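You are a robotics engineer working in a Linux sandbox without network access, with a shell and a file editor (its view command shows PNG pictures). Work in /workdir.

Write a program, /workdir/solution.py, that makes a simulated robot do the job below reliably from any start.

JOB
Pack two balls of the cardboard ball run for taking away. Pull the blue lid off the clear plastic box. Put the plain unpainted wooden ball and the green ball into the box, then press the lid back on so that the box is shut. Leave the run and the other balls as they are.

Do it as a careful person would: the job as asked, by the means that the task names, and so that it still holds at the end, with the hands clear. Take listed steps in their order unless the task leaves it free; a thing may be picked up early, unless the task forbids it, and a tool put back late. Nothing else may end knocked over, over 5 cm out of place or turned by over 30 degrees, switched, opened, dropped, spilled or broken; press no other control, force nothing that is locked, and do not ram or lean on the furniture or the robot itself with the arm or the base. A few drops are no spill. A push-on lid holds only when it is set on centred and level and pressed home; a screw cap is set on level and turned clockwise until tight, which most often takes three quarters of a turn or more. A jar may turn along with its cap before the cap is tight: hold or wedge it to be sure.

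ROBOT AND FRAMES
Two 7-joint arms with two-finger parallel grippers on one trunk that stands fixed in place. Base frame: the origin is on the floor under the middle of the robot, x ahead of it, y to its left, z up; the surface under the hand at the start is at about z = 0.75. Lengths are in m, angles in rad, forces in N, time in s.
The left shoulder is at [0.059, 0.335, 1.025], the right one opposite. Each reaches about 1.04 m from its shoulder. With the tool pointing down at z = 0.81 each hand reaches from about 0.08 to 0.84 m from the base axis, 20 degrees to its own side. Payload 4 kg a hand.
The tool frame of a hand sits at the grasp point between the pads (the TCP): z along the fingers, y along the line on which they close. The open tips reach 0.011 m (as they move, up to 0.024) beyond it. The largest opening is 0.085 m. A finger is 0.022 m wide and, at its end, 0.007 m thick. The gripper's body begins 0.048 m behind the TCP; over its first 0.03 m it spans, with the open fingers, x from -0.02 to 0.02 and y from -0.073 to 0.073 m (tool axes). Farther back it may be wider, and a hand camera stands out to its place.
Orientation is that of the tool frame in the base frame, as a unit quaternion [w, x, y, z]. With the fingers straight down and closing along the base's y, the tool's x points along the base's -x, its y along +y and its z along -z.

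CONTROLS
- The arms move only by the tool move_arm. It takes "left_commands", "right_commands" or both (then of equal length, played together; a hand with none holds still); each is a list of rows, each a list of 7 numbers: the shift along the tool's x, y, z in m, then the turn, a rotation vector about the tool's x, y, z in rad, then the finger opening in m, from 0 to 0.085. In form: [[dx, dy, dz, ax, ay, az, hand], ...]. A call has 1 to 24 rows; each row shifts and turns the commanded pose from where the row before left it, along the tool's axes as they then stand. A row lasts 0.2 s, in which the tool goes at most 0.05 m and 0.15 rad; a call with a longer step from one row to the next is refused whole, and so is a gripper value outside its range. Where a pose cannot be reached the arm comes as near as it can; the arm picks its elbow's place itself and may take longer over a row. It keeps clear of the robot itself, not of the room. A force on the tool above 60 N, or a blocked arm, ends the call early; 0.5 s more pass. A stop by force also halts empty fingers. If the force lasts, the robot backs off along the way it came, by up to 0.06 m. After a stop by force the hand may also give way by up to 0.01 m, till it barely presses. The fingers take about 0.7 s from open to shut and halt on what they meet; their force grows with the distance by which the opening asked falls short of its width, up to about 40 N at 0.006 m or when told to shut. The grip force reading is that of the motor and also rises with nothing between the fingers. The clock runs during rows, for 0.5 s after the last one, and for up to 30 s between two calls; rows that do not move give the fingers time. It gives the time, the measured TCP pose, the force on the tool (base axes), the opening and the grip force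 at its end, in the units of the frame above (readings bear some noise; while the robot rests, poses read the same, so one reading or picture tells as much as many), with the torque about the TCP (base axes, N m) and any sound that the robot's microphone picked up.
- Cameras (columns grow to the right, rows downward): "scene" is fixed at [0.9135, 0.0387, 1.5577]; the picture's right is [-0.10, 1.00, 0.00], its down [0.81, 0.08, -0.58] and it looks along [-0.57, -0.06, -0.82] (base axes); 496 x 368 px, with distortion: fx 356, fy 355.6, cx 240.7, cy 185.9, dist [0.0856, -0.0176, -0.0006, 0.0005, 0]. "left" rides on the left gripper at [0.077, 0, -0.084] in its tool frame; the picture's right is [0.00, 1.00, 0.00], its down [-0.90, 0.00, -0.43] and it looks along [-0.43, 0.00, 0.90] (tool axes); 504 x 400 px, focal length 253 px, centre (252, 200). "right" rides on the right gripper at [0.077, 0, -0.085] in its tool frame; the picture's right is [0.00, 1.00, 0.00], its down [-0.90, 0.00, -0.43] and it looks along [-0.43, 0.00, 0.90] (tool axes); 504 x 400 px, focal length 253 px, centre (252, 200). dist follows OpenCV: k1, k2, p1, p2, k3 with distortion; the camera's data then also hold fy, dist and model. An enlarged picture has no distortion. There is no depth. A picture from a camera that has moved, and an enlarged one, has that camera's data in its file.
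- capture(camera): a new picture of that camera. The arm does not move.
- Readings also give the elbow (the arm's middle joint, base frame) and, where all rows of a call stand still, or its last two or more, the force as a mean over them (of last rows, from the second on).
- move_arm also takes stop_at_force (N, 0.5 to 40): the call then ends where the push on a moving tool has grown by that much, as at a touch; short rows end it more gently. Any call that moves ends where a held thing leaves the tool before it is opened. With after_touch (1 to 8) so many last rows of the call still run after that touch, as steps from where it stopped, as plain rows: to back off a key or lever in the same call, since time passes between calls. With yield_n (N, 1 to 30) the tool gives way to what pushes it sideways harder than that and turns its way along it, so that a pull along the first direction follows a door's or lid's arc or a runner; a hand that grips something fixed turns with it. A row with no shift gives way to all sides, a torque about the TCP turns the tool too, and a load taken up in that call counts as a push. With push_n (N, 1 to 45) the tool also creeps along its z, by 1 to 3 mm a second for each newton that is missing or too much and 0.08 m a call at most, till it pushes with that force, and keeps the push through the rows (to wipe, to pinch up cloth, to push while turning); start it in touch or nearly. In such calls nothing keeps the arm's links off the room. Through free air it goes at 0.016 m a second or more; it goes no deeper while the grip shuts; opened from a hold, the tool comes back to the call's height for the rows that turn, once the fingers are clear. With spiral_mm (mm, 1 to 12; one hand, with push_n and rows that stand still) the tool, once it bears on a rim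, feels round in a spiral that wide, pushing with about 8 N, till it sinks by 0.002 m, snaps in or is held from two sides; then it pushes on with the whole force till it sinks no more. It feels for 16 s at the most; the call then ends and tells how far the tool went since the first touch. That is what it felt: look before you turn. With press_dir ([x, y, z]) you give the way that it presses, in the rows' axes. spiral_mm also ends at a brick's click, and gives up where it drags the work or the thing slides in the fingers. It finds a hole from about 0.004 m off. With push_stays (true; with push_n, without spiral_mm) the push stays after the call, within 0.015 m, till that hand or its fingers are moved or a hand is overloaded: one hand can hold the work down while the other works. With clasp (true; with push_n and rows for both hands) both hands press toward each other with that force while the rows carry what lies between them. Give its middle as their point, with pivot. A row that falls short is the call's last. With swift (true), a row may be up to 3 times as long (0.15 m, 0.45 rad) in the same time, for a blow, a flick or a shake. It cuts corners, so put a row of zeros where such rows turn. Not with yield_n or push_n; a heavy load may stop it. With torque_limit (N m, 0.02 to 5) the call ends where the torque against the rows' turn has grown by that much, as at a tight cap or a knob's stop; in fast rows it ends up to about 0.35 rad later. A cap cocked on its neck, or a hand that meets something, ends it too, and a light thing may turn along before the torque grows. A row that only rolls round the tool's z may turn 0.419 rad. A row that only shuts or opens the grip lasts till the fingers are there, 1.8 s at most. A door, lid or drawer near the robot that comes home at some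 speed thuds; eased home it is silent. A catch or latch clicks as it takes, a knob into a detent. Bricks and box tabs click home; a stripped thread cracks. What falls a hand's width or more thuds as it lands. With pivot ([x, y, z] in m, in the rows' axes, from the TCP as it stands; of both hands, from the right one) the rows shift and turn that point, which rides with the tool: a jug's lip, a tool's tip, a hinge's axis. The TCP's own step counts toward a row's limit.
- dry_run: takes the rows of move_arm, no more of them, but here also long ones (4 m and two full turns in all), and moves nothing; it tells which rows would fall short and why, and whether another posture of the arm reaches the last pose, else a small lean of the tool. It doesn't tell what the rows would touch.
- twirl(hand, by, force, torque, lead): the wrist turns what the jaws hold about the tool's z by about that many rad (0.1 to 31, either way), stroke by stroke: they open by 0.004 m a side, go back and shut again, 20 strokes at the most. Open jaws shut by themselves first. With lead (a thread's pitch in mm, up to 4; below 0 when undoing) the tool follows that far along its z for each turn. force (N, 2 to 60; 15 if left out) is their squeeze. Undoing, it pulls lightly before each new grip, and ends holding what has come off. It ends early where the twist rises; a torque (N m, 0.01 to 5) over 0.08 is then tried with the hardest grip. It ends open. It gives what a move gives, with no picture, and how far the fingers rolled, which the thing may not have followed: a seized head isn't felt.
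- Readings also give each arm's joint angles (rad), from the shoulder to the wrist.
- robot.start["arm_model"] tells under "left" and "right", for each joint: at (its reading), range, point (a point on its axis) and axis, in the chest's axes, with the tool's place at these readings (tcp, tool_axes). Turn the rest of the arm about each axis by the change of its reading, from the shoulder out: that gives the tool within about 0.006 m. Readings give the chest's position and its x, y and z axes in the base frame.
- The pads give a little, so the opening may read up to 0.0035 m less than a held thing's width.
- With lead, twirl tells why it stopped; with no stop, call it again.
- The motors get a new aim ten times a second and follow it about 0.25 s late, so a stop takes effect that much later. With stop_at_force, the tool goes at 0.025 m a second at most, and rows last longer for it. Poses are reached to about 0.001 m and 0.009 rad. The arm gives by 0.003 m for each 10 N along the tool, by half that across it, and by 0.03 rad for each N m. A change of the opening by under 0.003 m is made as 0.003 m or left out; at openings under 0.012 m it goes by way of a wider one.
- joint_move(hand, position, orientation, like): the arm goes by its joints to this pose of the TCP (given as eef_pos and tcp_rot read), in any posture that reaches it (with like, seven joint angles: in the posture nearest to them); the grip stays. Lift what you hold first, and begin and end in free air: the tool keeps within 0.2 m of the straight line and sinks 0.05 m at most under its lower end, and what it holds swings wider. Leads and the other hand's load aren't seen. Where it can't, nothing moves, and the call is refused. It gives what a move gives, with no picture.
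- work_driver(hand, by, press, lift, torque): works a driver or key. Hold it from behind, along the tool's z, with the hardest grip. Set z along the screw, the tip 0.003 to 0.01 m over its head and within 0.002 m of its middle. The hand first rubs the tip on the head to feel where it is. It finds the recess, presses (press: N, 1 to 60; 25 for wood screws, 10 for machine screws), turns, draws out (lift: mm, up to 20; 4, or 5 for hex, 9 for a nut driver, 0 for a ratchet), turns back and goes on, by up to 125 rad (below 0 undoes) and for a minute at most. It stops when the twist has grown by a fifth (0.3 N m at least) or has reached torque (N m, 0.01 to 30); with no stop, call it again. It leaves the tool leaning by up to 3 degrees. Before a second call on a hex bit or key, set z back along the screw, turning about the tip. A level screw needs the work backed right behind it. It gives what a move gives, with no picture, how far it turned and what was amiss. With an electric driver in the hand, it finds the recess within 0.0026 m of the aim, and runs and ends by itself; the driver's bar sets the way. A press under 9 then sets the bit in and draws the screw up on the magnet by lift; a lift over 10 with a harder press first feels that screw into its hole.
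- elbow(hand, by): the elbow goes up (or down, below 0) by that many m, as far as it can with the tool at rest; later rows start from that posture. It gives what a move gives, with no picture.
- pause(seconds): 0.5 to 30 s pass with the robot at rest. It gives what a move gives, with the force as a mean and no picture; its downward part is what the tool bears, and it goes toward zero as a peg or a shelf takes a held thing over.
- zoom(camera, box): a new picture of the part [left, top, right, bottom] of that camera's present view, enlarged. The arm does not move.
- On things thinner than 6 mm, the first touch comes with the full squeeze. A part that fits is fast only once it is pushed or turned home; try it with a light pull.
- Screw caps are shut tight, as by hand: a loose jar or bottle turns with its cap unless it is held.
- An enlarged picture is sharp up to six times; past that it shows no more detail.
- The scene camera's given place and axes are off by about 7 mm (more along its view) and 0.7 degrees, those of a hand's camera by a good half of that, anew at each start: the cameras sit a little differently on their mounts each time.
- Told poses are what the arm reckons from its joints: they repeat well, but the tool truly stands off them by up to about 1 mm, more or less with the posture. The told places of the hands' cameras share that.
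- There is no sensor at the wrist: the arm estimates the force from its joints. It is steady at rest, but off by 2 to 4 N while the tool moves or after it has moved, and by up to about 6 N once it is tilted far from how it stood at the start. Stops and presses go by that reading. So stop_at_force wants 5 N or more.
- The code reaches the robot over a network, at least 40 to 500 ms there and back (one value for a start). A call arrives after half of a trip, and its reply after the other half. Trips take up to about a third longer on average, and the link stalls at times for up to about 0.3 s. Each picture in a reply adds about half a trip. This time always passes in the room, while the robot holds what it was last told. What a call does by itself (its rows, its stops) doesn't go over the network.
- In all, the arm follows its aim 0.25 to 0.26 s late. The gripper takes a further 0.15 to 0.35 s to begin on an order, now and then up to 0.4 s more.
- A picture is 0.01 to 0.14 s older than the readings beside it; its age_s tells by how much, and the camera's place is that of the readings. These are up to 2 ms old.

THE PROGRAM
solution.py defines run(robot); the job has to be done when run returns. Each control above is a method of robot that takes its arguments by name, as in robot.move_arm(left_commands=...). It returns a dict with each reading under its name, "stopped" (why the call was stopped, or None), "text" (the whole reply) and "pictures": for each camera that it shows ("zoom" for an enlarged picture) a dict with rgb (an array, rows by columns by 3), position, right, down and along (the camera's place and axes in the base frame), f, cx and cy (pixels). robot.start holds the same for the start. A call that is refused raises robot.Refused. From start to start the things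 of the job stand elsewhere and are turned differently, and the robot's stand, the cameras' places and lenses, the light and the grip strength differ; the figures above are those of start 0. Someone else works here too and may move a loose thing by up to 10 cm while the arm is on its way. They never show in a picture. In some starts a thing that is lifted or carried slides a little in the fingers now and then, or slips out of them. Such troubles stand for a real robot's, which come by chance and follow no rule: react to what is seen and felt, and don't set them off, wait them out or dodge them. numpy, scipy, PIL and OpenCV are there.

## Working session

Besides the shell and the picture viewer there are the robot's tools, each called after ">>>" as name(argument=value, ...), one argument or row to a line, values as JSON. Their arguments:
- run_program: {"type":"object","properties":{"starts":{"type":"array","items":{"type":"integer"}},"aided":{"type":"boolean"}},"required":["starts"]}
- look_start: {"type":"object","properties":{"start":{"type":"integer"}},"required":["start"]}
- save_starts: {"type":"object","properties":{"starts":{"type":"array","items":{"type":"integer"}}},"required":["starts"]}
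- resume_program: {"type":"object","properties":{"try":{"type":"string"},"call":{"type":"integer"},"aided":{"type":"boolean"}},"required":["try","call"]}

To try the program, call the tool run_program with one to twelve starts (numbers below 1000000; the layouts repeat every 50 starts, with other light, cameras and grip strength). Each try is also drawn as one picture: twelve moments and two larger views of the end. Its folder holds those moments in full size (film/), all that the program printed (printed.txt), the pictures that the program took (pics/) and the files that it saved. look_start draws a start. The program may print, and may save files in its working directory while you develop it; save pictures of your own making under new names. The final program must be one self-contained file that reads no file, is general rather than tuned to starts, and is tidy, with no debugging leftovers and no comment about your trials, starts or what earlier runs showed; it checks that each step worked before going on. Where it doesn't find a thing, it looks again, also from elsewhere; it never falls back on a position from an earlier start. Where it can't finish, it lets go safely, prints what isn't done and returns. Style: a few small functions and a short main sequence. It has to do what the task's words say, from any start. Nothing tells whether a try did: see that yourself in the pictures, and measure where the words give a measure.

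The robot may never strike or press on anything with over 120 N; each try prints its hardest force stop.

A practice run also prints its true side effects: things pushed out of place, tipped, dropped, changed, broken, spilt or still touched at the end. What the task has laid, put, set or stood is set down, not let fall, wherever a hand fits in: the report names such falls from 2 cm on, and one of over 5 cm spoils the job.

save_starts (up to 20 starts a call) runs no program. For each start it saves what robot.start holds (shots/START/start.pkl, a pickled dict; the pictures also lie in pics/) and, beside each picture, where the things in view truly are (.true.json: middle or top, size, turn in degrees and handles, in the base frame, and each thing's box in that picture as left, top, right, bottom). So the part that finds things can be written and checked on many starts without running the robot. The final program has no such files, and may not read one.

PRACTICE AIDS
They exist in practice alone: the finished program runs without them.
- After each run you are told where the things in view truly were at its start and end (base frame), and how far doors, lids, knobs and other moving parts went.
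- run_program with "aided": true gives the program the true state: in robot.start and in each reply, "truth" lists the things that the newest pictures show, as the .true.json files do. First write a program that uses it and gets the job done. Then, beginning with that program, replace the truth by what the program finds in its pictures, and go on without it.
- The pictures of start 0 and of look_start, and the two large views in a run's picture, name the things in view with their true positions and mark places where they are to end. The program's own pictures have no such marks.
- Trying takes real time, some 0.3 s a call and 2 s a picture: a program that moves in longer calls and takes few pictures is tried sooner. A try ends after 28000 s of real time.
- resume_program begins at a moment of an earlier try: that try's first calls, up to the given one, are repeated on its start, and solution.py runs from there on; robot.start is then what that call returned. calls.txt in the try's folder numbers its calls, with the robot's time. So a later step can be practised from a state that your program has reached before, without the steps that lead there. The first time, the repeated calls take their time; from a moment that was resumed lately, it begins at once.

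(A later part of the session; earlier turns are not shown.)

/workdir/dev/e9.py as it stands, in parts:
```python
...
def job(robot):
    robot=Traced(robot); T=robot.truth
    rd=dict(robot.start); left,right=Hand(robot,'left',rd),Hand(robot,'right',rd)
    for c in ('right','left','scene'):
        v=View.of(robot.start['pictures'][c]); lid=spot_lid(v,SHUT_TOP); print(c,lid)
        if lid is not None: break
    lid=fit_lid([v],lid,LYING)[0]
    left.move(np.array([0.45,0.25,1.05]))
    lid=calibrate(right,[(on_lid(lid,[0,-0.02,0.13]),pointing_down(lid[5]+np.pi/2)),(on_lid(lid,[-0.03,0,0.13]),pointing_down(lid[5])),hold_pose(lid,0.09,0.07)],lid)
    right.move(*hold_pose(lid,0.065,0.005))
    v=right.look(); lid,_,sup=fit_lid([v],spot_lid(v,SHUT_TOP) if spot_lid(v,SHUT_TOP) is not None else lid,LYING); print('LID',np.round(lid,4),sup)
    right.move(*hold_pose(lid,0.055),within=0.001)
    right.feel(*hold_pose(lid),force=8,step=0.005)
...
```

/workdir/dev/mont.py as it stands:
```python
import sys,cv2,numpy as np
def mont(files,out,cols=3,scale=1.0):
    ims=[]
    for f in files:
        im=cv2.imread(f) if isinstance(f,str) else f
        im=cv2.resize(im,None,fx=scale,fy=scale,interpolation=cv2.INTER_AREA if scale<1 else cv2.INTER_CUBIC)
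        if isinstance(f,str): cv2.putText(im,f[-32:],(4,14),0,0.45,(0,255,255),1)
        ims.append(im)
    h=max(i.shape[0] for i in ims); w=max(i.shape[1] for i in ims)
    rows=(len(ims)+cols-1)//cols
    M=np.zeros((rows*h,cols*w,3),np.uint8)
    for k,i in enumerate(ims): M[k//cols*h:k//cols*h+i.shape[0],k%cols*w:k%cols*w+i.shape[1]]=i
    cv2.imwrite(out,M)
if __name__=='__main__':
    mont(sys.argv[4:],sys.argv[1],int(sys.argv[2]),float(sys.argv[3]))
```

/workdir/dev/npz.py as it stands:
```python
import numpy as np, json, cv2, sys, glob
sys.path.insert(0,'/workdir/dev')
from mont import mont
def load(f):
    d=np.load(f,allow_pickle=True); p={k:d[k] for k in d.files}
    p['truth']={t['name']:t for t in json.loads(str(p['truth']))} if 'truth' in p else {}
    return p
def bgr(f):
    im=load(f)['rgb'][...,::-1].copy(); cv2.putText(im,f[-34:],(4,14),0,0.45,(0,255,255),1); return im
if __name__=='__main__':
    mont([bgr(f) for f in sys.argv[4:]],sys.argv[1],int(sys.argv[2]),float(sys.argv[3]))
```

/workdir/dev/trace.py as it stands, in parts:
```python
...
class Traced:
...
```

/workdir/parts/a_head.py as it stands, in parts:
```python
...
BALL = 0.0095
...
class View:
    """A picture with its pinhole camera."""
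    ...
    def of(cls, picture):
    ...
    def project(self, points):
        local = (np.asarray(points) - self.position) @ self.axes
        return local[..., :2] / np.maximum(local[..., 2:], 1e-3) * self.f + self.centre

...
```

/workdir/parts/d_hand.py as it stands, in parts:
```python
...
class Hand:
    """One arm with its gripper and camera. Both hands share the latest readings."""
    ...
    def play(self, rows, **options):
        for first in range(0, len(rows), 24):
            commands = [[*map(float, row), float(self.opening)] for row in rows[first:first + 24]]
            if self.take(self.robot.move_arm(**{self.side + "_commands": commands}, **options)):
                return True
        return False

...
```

View /workdir/view/a.png

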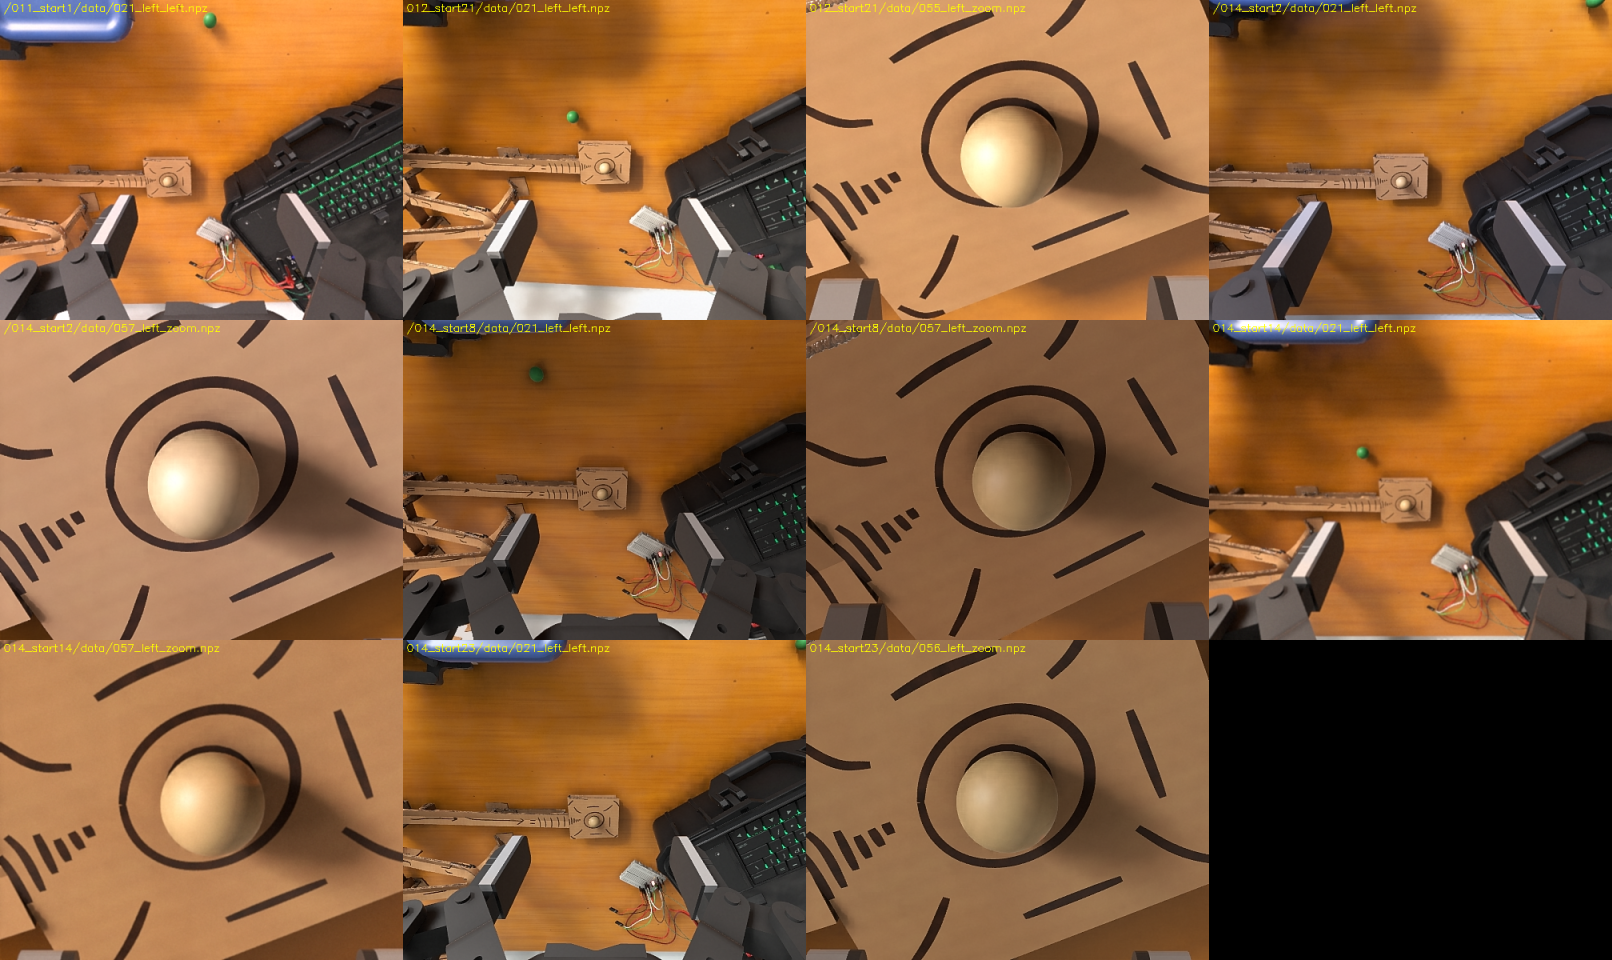

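```bash
cd /workdir; for r in 8 14 5; do echo == $r; grep -n -A16 PARKED runs/014_start$r/printed.txt | cut -c1-190; done; tail -8 runs/014_start8/calls.txt | cut -c1-200; tail -8 runs/014_start14/calls.txt | cut -c1-200;  tail -8 runs/014_start2/calls.txt | cut -c1-200
```

```text
== 8
105:PARKED [ 3.5860e-01 -1.0130e-01  7.7600e-01 -4.0000e-04 -1.3100e-02  1.5554e+00] 0.975
106-  #107 t=141.6 l [0.3161, -0.098, 0.8091] F=[2, -2, 0] w=0.0281   
107-  #108 t=142.5 l [0.3154, -0.0979, 0.8075] F=[2, -1, 0] w=0.0281   
108-  #109 t=144.5 l [0.3154, -0.0966, 0.7964] F=[0, -1, 0] w=0.0281 {'stop_at_force': 6} row 6 (left hand): the force on the tool changed by as much as was asked; the c 
109-  #110 t=145.4 l [0.3155, -0.0968, 0.7974] F=[2, -2, 0] w=0.0281   
110-  #111 t=146.7 l [0.3155, -0.0968, 0.7975] F=[2, -2, 0] w=0.0161   
111-  #112 t=148.0 l [0.3155, -0.0968, 0.7975] F=[2, -2, 0] w=0.0120   
112-  #113 t=149.4 l [0.3152, -0.0976, 0.8657] F=[0, 0, -1] w=0.0000  row 4 (left hand): the held thing left the tool; the commanded pose is now the  
113-  #114 t=151.3 l [0.4084, -0.1448, 0.8663] F=[1, 0, 0] w=0.0000   
114-TROUBLE lost
== 14
101:PARKED [ 3.2610e-01 -9.7000e-03  7.7690e-01 -3.0000e-04 -5.9000e-03  1.5679e+00] 1.0
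102-  #104 t=124.1 l [0.2824, -0.0055, 0.8081] F=[-2, 0, 0] w=0.0284   
103-  #105 t=124.9 l [0.2833, -0.0072, 0.8096] F=[-2, 0, 0] w=0.0284   
104-  #106 t=127.1 l [0.2838, -0.0067, 0.7964] F=[0, 0, 2] w=0.0284 {'stop_at_force': 6} row 7 (left hand): the force on the tool changed by as much as was asked; the c 
105-  #107 t=127.9 l [0.2838, -0.0068, 0.7975] F=[0, -1, 0] w=0.0284   
106-  #108 t=129.1 l [0.2838, -0.0068, 0.7976] F=[0, -1, 0] w=0.0164   
107-  #109 t=130.5 l [0.2838, -0.0069, 0.7976] F=[-1, -1, 2] w=0.0120   
108-  #110 t=131.6 l [0.2842, -0.007, 0.8547] F=[-1, -1, 0] w=0.0000  row 4 (left hand): the held thing left the tool; the commanded pose is now the  
109-TROUBLE the left hand did not get to [ 0.284 -0.007  0.867]
== 5
103:PARKED [ 0.3256 -0.1071  0.776  -0.0094 -0.0051  1.5532] 0.975
104-  #106 t=139.3 l [0.2825, -0.1028, 0.8086] F=[-1, 0, 0] w=0.0285   
105-  #107 t=141.5 l [0.2821, -0.1038, 0.7969] F=[-1, 1, 0] w=0.0285 {'stop_at_force': 6} row 7 (left hand): the force on the tool changed by as much as was asked; the c 
106-  #108 t=142.4 l [0.2825, -0.1037, 0.7979] F=[0, 0, -1] w=0.0285   
107-  #109 t=143.7 l [0.2825, -0.1035, 0.7977] F=[0, 1, -1] w=0.0163   
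108-  #110 t=145.1 l [0.2824, -0.1035, 0.7978] F=[0, 1, -1] w=0.0120   
109-  #111 t=146.6 l [0.2822, -0.1036, 0.8669] F=[-2, 1, -2] w=0.0120   
110-  #112 t=148.7 l [0.4076, -0.1446, 0.8674] F=[-2, 0, 0] w=0.0120   
111-  #113 t=149.7 l [0.4082, -0.1454, 0.8535] F=[-1, 0, -1] w=0.0120   
112-      TRUE lid [0.451, -0.151, 0.825] -91.0 1
113-  #115 PIC right right
114-HOVER [  0.8  -0.8  15.6 -15.6  -2.1  -9.6] 0.49375
115-  #116 t=152.2 l [0.4074, -0.1455, 0.8523] F=[-2, 0, 0] w=0.0120   
116-      TRUE lid [0.449, -0.15, 0.823] -90.0 0
117-  #118 PIC right right
118-HOVER [-0.3 -0.1 13.3  0.8  0.2  4.9] 0.50625
119-  #119 t=156.7 l [0.4067, -0.1461, 0.8423] F=[0, 2, 1] w=0.0120 {'stop_at_force': 6} row 10 (left hand): the force on the tool changed by as much as was asked; the  
107 141.6 s move_arm
108 142.5 s move_arm
109 144.5 s move_arm
110 145.4 s move_arm
111 146.7 s move_arm
112 148.0 s move_arm
113 149.4 s move_arm
114 151.3 s move_arm
103 122.6 s capture
104 124.1 s move_arm
105 124.9 s move_arm
106 127.1 s move_arm
107 127.9 s move_arm
108 129.1 s move_arm
109 130.5 s move_arm
110 131.6 s move_arm
105 128.0 s capture
106 129.6 s move_arm
107 131.6 s move_arm
108 132.4 s move_arm
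109 133.2 s move_arm
110 134.0 s move_arm
111 135.3 s move_arm
112 136.7 s move_arm
```

```bash
cd /workdir; cat > dev/e11.py <<'E'
def run(robot):
    robot=Traced(robot)
    rd=dict(robot.start); left,right=Hand(robot,'left',rd),Hand(robot,'right',rd)
    left.opening=0
    for k in range(9):
        left.play([np.array([0,0,-0.004,0,0,0])]*2)
        robot.capture(camera='left')
        if left.width<0.005: break
E
cat parts/a_head.py parts/b_lid.py parts/d_hand.py dev/trace.py dev/e11.py > solution.py
```

```text
(no output)
```

>>> resume_program(
  try="014_start8",
  call=112,
  aided=true,
)

```text
start 8: the program ran to its end; ended at 155 s after 10 calls; force stops 0; side effects: stock box is still touched; picture: runs/015_start8/film.png
truly, at the start (base frame, m): stock box middle [0.45, -0.15, 0.78], turned -90.0 degrees; wooden ball middle [0.724, -0.043, 0.778], turned -90.0 degrees; green ball middle [0.54, -0.133, 0.759], turned 178.0 degrees; lid middle [0.45, -0.15, 0.809], turned -90.0 degrees; left arrow key middle [0.661, 0.203, 0.854], slid to -0.0 (shut 0.0, open 0.002); space key middle [0.625, 0.254, 0.854], slid to -0.0 (shut 0.0, open 0.002); up arrow key middle [0.673, 0.186, 0.854], slid to -0.0 (shut 0.0, open 0.002); craft stick middle [0.495, -0.55, 0.751], turned -78.0 degrees; down arrow key middle [0.684, 0.169, 0.854], slid to -0.0 (shut 0.0, open 0.002); carrying handle middle [0.627, 0.192, 0.793], turned to 0.0 degrees (shut 0.0, open 90.0); right arrow key middle [0.696, 0.152, 0.854], slid to -0.0 (shut 0.0, open 0.002); alt key middle [0.589, 0.306, 0.854], slid to -0.0 (shut 0.0, open 0.002); fn key middle [0.577, 0.323, 0.854], slid to -0.0 (shut 0.0, open 0.002); M key middle [0.661, 0.242, 0.854],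 slid to -0.0 (shut 0.0, open 0.002); comma key middle [0.671, 0.228, 0.854], slid to -0.0 (shut 0.0, open 0.002); N key middle [0.652, 0.256, 0.854], slid to -0.0 (shut 0.0, open 0.002)
truly, at the end (base frame, m): stock box middle [0.45, -0.15, 0.78], turned -90.0 degrees; wooden ball middle [0.452, -0.123, 0.763], turned -63.0 degrees; green ball middle [0.452, -0.162, 0.763], turned 179.0 degrees; lid middle [0.347, -0.101, 0.768], turned -94.0 degrees; cardboard ball run middle [0.808, -0.27, 0.855], turned -90.0 degrees; carrying handle middle [0.627, 0.192, 0.793], turned to 0.0 degrees (shut 0.0, open 90.0); right arrow key middle [0.696, 0.152, 0.854], slid to -0.0 (shut 0.0, open 0.002); down arrow key middle [0.684, 0.169, 0.854], slid to -0.0 (shut 0.0, open 0.002)
truly, parts that move: left arrow key slides from 0 (shut) to 2 (open) mm: -0 at the start, -0 to -0 on the way, -0 at the end; space key slides from 0 (shut) to 2 (open) mm: -0 at the start, -0 to -0 on the way, -0 at the end; up arrow key slides from 0 (shut) to 2 (open) mm: -0 at the start, -0 to -0 on the way, -0 at the end; down arrow key slides from 0 (shut) to 2 (open) mm: -0 at the start, -0 to -0 on the way, -0 at the end; carrying handle turns from 0 (shut) to 90 (open) degrees: 0 at the start, 0 to 0 on the way, 0 at the end; right arrow key slides from 0 (shut) to 2 (open) mm: -0 at the start, -0 to -0 on the way, -0 at the end; alt key slides from 0 (shut) to 2 (open) mm: -0 at the start, -0 to -0 on the way, -0 at the end; fn key slides from 0 (shut) to 2 (open) mm: -0 at the start, -0 to -0 on the way, -0 at the end
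      TRUE stock box [0.449, -0.149, 0.78] -90.0 0
      TRUE wooden ball [0.451, -0.122, 0.764] -67.0 73
      TRUE green ball [0.452, -0.162, 0.764] 179.0 2
      TRUE lid [0.357, -0.102, 0.768] -91.0 0
  #1 t=149.1 l [0.3162, -0.0977, 0.8055] F=[1, -2, -1] w=0.0120   
      TRUE lid [0.357, -0.103, 0.776] -91.0 0
  #2 PIC left left
  #3 t=150.4 l [0.3158, -0.0977, 0.814] F=[0, 0, 0] w=0.0120   
      TRUE lid [0.357, -0.103, 0.785] -91.0 0
  #4 PIC left left
  #5 t=151.8 l [0.3155, -0.0973, 0.8212] F=[0, -2, -2] w=0.0120   
      TRUE lid [0.357, -0.103, 0.792] -91.0 0
  #6 PIC left left
  #7 t=153.2 l [0.3159, -0.0972, 0.8286] F=[1, -1, -3] w=0.0120   
      TRUE lid [0.357, -0.103, 0.798] -91.0 2
  #8 PIC left left
  #9 t=154.8 l [0.3155, -0.0972, 0.8383] F=[-1, 0, -1] w=0.0000  row 2 (left hand): the held thing left the tool; the commanded pose is now the  
      TRUE lid [0.347, -0.101, 0.768] -94.0 0
  #10 PIC left left
```

```bash
cd /workdir; for r in 5 23; do echo == $r; sed -n '/PARKED/,$p' runs/014_start$r/printed.txt | tail -n +8| cut -c1-200; done; python3 - <<'E'
import json,glob,numpy as np
for s in range(30):
    T={}
    for f in glob.glob(f'shots/{s}/pics/*.true.json'):
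        for t in json.load(open(f)): T[t['name']]=t
    b=np.array(T['stock box']['centre'])
    print(s,b[:2],{k:np.round(np.array(T[k]['centre'])-b,3)[:2].tolist() for k in('green ball','carrying handle') if k in T})
E
```

```text
== 5
  #112 t=148.7 l [0.4076, -0.1446, 0.8674] F=[-2, 0, 0] w=0.0120   
  #113 t=149.7 l [0.4082, -0.1454, 0.8535] F=[-1, 0, -1] w=0.0120   
      TRUE lid [0.451, -0.151, 0.825] -91.0 1
  #115 PIC right right
HOVER [  0.8  -0.8  15.6 -15.6  -2.1  -9.6] 0.49375
  #116 t=152.2 l [0.4074, -0.1455, 0.8523] F=[-2, 0, 0] w=0.0120   
      TRUE lid [0.449, -0.15, 0.823] -90.0 0
  #118 PIC right right
HOVER [-0.3 -0.1 13.3  0.8  0.2  4.9] 0.50625
  #119 t=156.7 l [0.4067, -0.1461, 0.8423] F=[0, 2, 1] w=0.0120 {'stop_at_force': 6} row 10 (left hand): the force on the tool changed by as much as was asked; the  
      TRUE lid [0.45, -0.149, 0.813] -90.0 3
  #121 PIC right right
SET [ -0.5   0.1   3.3 -32.6 -30.5   5.8] 0.0019000000000000128
  #122 t=159.6 l [0.4072, -0.1452, 0.842] F=[-1, 2, -2] w=0.0259   
  #123 t=160.8 l [0.4074, -0.1456, 0.8623] F=[-1, 1, -2] w=0.0259   
      TRUE lid [0.449, -0.149, 0.811] -90.0 0
  #125 PIC right right
FREE [-0.3  0.3  1.2  1.3 -0.2  2.8]
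  #126 t=164.0 l [0.449, -0.146, 0.8495] F=[-1, -1, -1] w=0.0000   
  #127 t=166.8 l [0.4505, -0.147, 0.8394] F=[0, 2, 0] w=0.0000 {'stop_at_force': 6} row 9 (left hand): the force on the tool changed by as much as was asked; the c 
  #128 t=169.5 l [0.4505, -0.1474, 0.8377] F=[-5, 7, 25] w=0.0000 {'push_n': 25}  ['heard: snap']
  #129 t=171.0 l [0.4502, -0.1466, 0.8822] F=[-1, 1, -1] w=0.0000   
  #130 t=171.9 l [0.4504, -0.1471, 0.8987] F=[0, 0, 0] w=0.0000   
      TRUE lid [0.45, -0.149, 0.809] -90.0 0
  #132 PIC right right
SHUT [-0.1  0.3 -0.1  0.2 -0.   3.2] heard: popheard: snap
  #133 t=174.9 r [0.4496, -0.2026, 0.7724] F=[-3, 2, -3] w=0.0851   
  #134 t=176.9 r [0.4474, -0.2814, 0.7718] F=[-1, 2, -3] w=0.0851   
  #135 t=179.0 r [0.4465, -0.2814, 0.8999] F=[-2, 1, -2] w=0.0851   
  #137 PIC right right
== 23
  #109 t=167.5 l [0.283, -0.0045, 0.7974] F=[1, -1, 0] w=0.0122   
  #110 t=169.2 l [0.2822, -0.0043, 0.8669] F=[0, -2, -1] w=0.0122   
  #111 t=171.4 l [0.408, -0.0459, 0.8671] F=[0, -2, 0] w=0.0122   
  #112 t=172.5 l [0.4062, -0.0473, 0.8551] F=[0, -2, 4] w=0.0122   
  #113 t=173.6 l [0.4062, -0.0473, 0.8541] F=[-2, -2, 6] w=0.0122   
  #114 t=174.6 l [0.408, -0.0444, 0.8486] F=[1, -1, 1] w=0.0122   
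  #115 t=175.7 l [0.4065, -0.0462, 0.8527] F=[0, -1, 0] w=0.0122   
      TRUE lid [0.449, -0.05, 0.825] -90.0 2
  #117 PIC right right
HOVER [ -0.9  -0.7  15.4 -23.1 -27.7   4.3] 0.5625
  #118 t=178.7 l [0.4087, -0.0455, 0.8524] F=[1, 0, 0] w=0.0122   
      TRUE lid [0.451, -0.051, 0.824] -90.0 0
  #120 PIC right right
HOVER [ 0.6 -0.8 14.2 -3.3  4.  -4.2] 0.5875
  #121 t=181.9 l [0.4074, -0.0442, 0.8519] F=[1, -2, 0] w=0.0122   
  #123 PIC right right
HOVER [-0.4 -0.1 14.3  1.  -1.7 -3.5] 0.58125
  #124 t=186.8 l [0.4079, -0.045, 0.8395] F=[0, -1, 2] w=0.0122 {'stop_at_force': 6} row 10 (left hand): the force on the tool changed by as much as was asked; the  
      TRUE lid [0.45, -0.05, 0.811] -90.0 0
  #126 PIC right right
SET [ 0.1 -0.1  1.2 -0.3 -0.9 -4.3] 0.0008000000000000229
  #127 t=190.2 l [0.4078, -0.0449, 0.8396] F=[0, -1, 0] w=0.0255   ['heard: snap']
  #128 t=191.4 l [0.4081, -0.0452, 0.8616] F=[-1, -1, 0] w=0.0255   
  #130 PIC right right
FREE [ 0.3  0.1  1.3 -0.  -0.6 -0.9]
  #131 t=195.2 l [0.4499, -0.046, 0.85] F=[0, -1, 1] w=0.0000   
  #132 t=197.8 l [0.4499, -0.0462, 0.839] F=[0, -2, 2] w=0.0000 {'stop_at_force': 6} row 9 (left hand): the force on the tool changed by as much as was asked; the c 
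  #133 t=200.7 l [0.4503, -0.0467, 0.8385] F=[-5, 4, 25] w=0.0000 {'push_n': 25}  
  #134 t=202.3 l [0.4497, -0.0468, 0.886] F=[0, -1, 0] w=0.0000   
  #135 t=203.4 l [0.4509, -0.0465, 0.8998] F=[0, -1, 0] w=0.0000   
  #137 PIC right right
SHUT [ 0.2  0.2  1.2 -0.5  0.  -0.5] heard: popheard: snap
  #138 t=206.8 r [0.45, -0.1028, 0.7722] F=[2, -1, 0] w=0.0851   
  #139 t=208.9 r [0.4483, -0.1817, 0.7721] F=[0, 1, -1] w=0.0851   
  #140 t=211.1 r [0.4482, -0.182, 0.9006] F=[2, 1, -1] w=0.0851   
  #142 PIC right rightTraceback (most recent call last):
  File "<stdin>", line 5, in <module>
TypeError: string indices must be integers, not 'str'
```

```bash
cd /workdir; head -c 400 shots/5/pics/000_left.true.json; echo; cat > dev/data.py <<'E'
import json,glob,pickle,numpy as np,sys
sys.path.insert(0,'/workdir/dev')
from npz import load
def truth(f):
    t=json.load(open(f))
    if isinstance(t,dict): t=[v for v in t.values() if isinstance(v,list)][0]
    return {x['name']:x for x in t}
def shots():
    for s in range(30):
        st=pickle.load(open(f'/workdir/shots/{s}/start.pkl','rb'))
        T={}
        for c in('left','right','scene'): T.update(truth(f'/workdir/shots/{s}/pics/000_{c}.true.json'))
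        yield s,st,T
E
python3 - <<'E'
import sys; sys.path.insert(0,'dev')
from data import *
for s,st,T in shots():
    b=np.array(T['stock box']['centre'])
    print(s,b[:2],{k:np.round(np.array(T[k]['centre'])-b,3)[:2].tolist() for k in('green ball','carrying handle','space key') if k in T})
print([k for k in T if 'key' not in k])
E
```

```text
{"time_s": 0.0, "things": [{"name": "stock box", "centre": [0.45, -0.15, 0.78], "size": [0.162, 0.09, 0.061], "yaw": -90.0, "tilt": 0, "foot_top_z": [0.75, 0.811], "box": [124, 111, 140, 146]}, {"name": "wooden ball", "centre": [0.724, -0.043, 0.778], "size": [0.019, 0.019, 0.019], "yaw": -90.0, "tilt": 61, "foot_top_z": [0.762, 0.794], "box": [171, 259, 179, 268]}, {"name": "green ball", "centre"
0 [ 0.45 -0.1 ] {'green ball': [0.015, 0.165], 'space key': [0.175, 0.404]}
1 [ 0.5  -0.05] {'green ball': [0.019, 0.183], 'carrying handle': [0.177, 0.342], 'space key': [0.175, 0.405]}
2 [ 0.45 -0.1 ] {'green ball': [0.03, 0.344], 'space key': [0.175, 0.404]}
3 [ 0.45 -0.1 ] {'green ball': [0.131, 0.102], 'carrying handle': [0.177, 0.342], 'space key': [0.175, 0.404]}
4 [ 0.45 -0.1 ] {'green ball': [0.075, 0.123], 'space key': [0.175, 0.405]}
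5 [ 0.45 -0.15] {'green ball': [0.1, 0.122], 'space key': [0.175, 0.404]}
6 [ 0.45 -0.1 ] {'green ball': [0.174, 0.034], 'space key': [0.175, 0.404]}
7 [ 0.45 -0.1 ] {'green ball': [0.029, 0.154], 'space key': [0.175, 0.404]}
8 [ 0.45 -0.15] {'green ball': [0.09, 0.017], 'carrying handle': [0.177, 0.342], 'space key': [0.175, 0.404]}
9 [ 0.45 -0.15] {'green ball': [0.19, 0.101], 'space key': [0.175, 0.404]}
10 [ 0.45 -0.1 ] {'green ball': [0.101, 0.13], 'carrying handle': [0.177, 0.342], 'space key': [0.175, 0.404]}
11 [ 0.45 -0.15] {'green ball': [0.014, 0.215], 'carrying handle': [0.177, 0.342], 'space key': [0.175, 0.404]}
12 [ 0.45 -0.1 ] {'green ball': [0.082, 0.066], 'carrying handle': [0.177, 0.342], 'space key': [0.175, 0.404]}
13 [ 0.45 -0.15] {'green ball': [0.151, -0.009], 'space key': [0.175, 0.404]}
14 [ 0.45 -0.05] {'green ball': [0.188, 0.04], 'space key': [0.175, 0.404]}
15 [ 0.5 -0.1] {'green ball': [0.082, 0.039], 'carrying handle': [0.177, 0.342], 'space key': [0.175, 0.405]}
16 [ 0.45 -0.1 ] {'green ball': [0.126, 0.015], 'carrying handle': [0.177, 0.342], 'space key': [0.175, 0.404]}
17 [ 0.45 -0.1 ] {'green ball': [0.136, 0.054], 'carrying handle': [0.177, 0.342], 'space key': [0.175, 0.405]}
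18 [ 0.45 -0.1 ] {'green ball': [0.168, 0.021], 'space key': [0.175, 0.404]}
19 [ 0.5  -0.05] {'green ball': [0.125, 0.049], 'carrying handle': [0.177, 0.342], 'space key': [0.175, 0.404]}
20 [ 0.45 -0.05] {'green ball': [0.118, 0.098], 'space key': [0.175, 0.404]}
21 [ 0.5 -0.1] {'green ball': [0.191, 0.057], 'carrying handle': [0.177, 0.342], 'space key': [0.175, 0.404]}
22 [ 0.5  -0.05] {'green ball': [0.012, 0.155], 'space key': [0.175, 0.404]}
23 [ 0.45 -0.05] {'green ball': [0.018, 0.377], 'space key': [0.175, 0.405]}
24 [ 0.45 -0.05] {'green ball': [0.156, 0.042], 'carrying handle': [0.177, 0.342], 'space key': [0.175, 0.404]}
25 [ 0.45 -0.1 ] {'green ball': [0.153, 0.119], 'space key': [0.175, 0.404]}
26 [ 0.45 -0.15] {'green ball': [0.095, 0.094], 'carrying handle': [0.177, 0.342]}
27 [ 0.45 -0.15] {'green ball': [0.091, 0.092], 'space key': [0.175, 0.404]}
28 [ 0.5 -0.1] {'green ball': [0.18, 0.115], 'space key': [0.175, 0.404]}
29 [ 0.45 -0.05] {'green ball': [0.081, 0.002], 'carrying handle': [0.177, 0.342], 'space key': [0.175, 0.404]}
['stock box', 'wooden ball', 'green ball', 'lid', 'carrying handle']
```

```bash
cd /workdir; cat > dev/top.py <<'E'
import sys; sys.path.insert(0,'dev')
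from data import *
exec(open('parts/a_head.py').read())
from mont import mont
ims=[]
for s,st,T in shots():
    if s not in (2,23,28): continue
    for c in ('left','right','scene'):
        v=View.of(st['pictures'][c])
        X,Y=np.meshgrid(np.arange(0.15,0.95,0.002),np.arange(-0.6,0.5,0.002),indexing='ij')
        px=v.project(np.stack([X,Y,0*X+0.75],-1)).astype(np.float32)
        im=cv2.remap(v.rgb,px[...,0],px[...,1],1).astype(np.uint8)[...,::-1].copy()
        cv2.putText(im,f'{s} {c}',(4,14),0,0.5,(0,255,255),1); ims.append(im)
mont(ims,'view/a.png',3,1.0)
E
python3 dev/top.py
```

```text
(no output)
```

View /workdir/view/a.png

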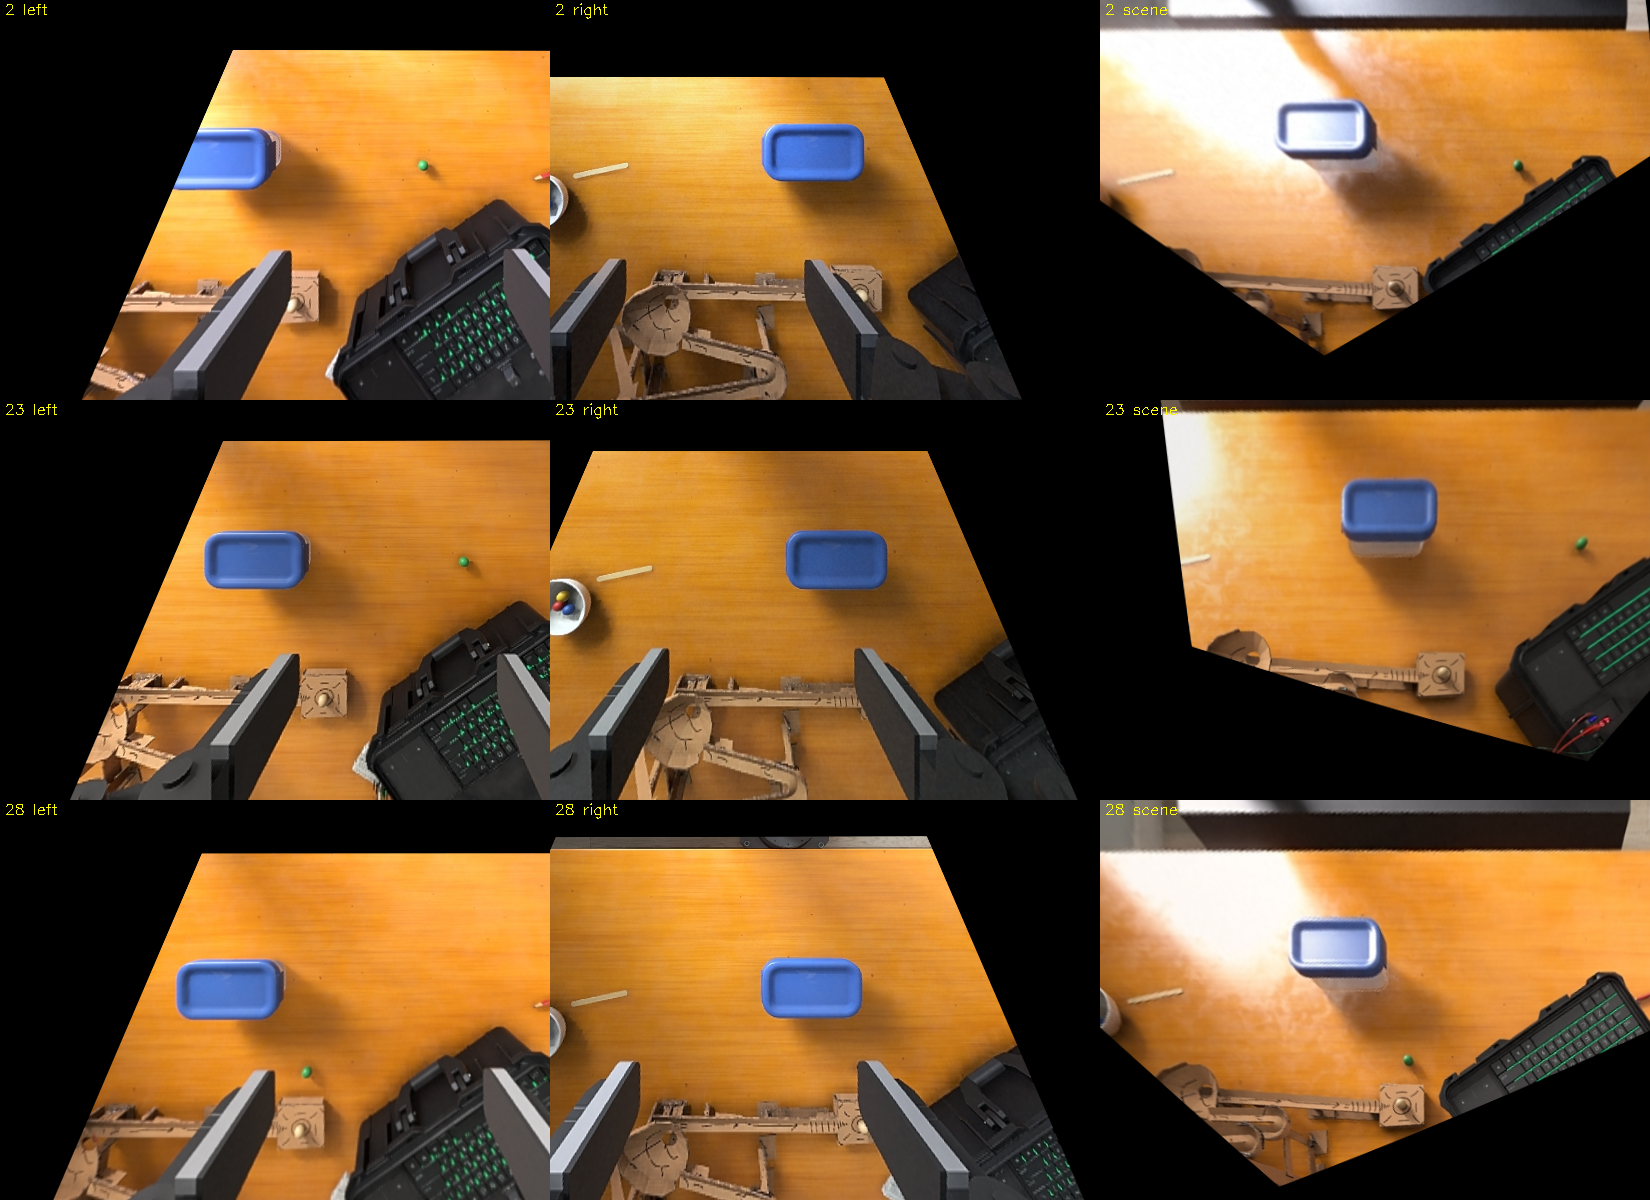

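```bash
cd /workdir; cat >> dev/data.py <<'E'
def pictures(pattern='runs/*/data/*.npz',with_shots=True):
    if with_shots:
        for s,st,T in shots():
            for c in('left','right','scene'): yield f'shot{s}_{c}',st['pictures'][c],T
    for f in sorted(glob.glob('/workdir/'+pattern)):
        p=load(f); yield f[14:],p,p['truth']
E
cat > dev/col.py <<'E'
import sys; sys.path.insert(0,'dev')
from data import *
exec(open('parts/a_head.py').read())
from mont import mont
crops={'wooden ball':[], 'green ball':[]}
for n,p,T in pictures():
    if 'scene' in n: continue
    v=View.of(p)
    for k in crops:
        if k not in T: continue
        c=np.array(T[k]['centre']); px=v.project(c); r=v.f*BALL/np.linalg.norm(c-v.position)
        if not(10<px[0]<494 and 10<px[1]<390) or r<5.5: continue
        M=np.array([[r/12,0,px[0]-32*r/12],[0,r/12,px[1]-32*r/12]])
        crops[k].append(cv2.warpAffine(v.rgb,M,(64,64),flags=cv2.WARP_INVERSE_MAP|cv2.INTER_LINEAR).astype(np.uint8)[...,::-1].copy())
print({k:len(v) for k,v in crops.items()})
mont(crops['wooden ball']+crops['green ball'],'view/a.png',24,1.0)
E
python3 dev/col.py
```

```text
{'wooden ball': 123, 'green ball': 142}
```

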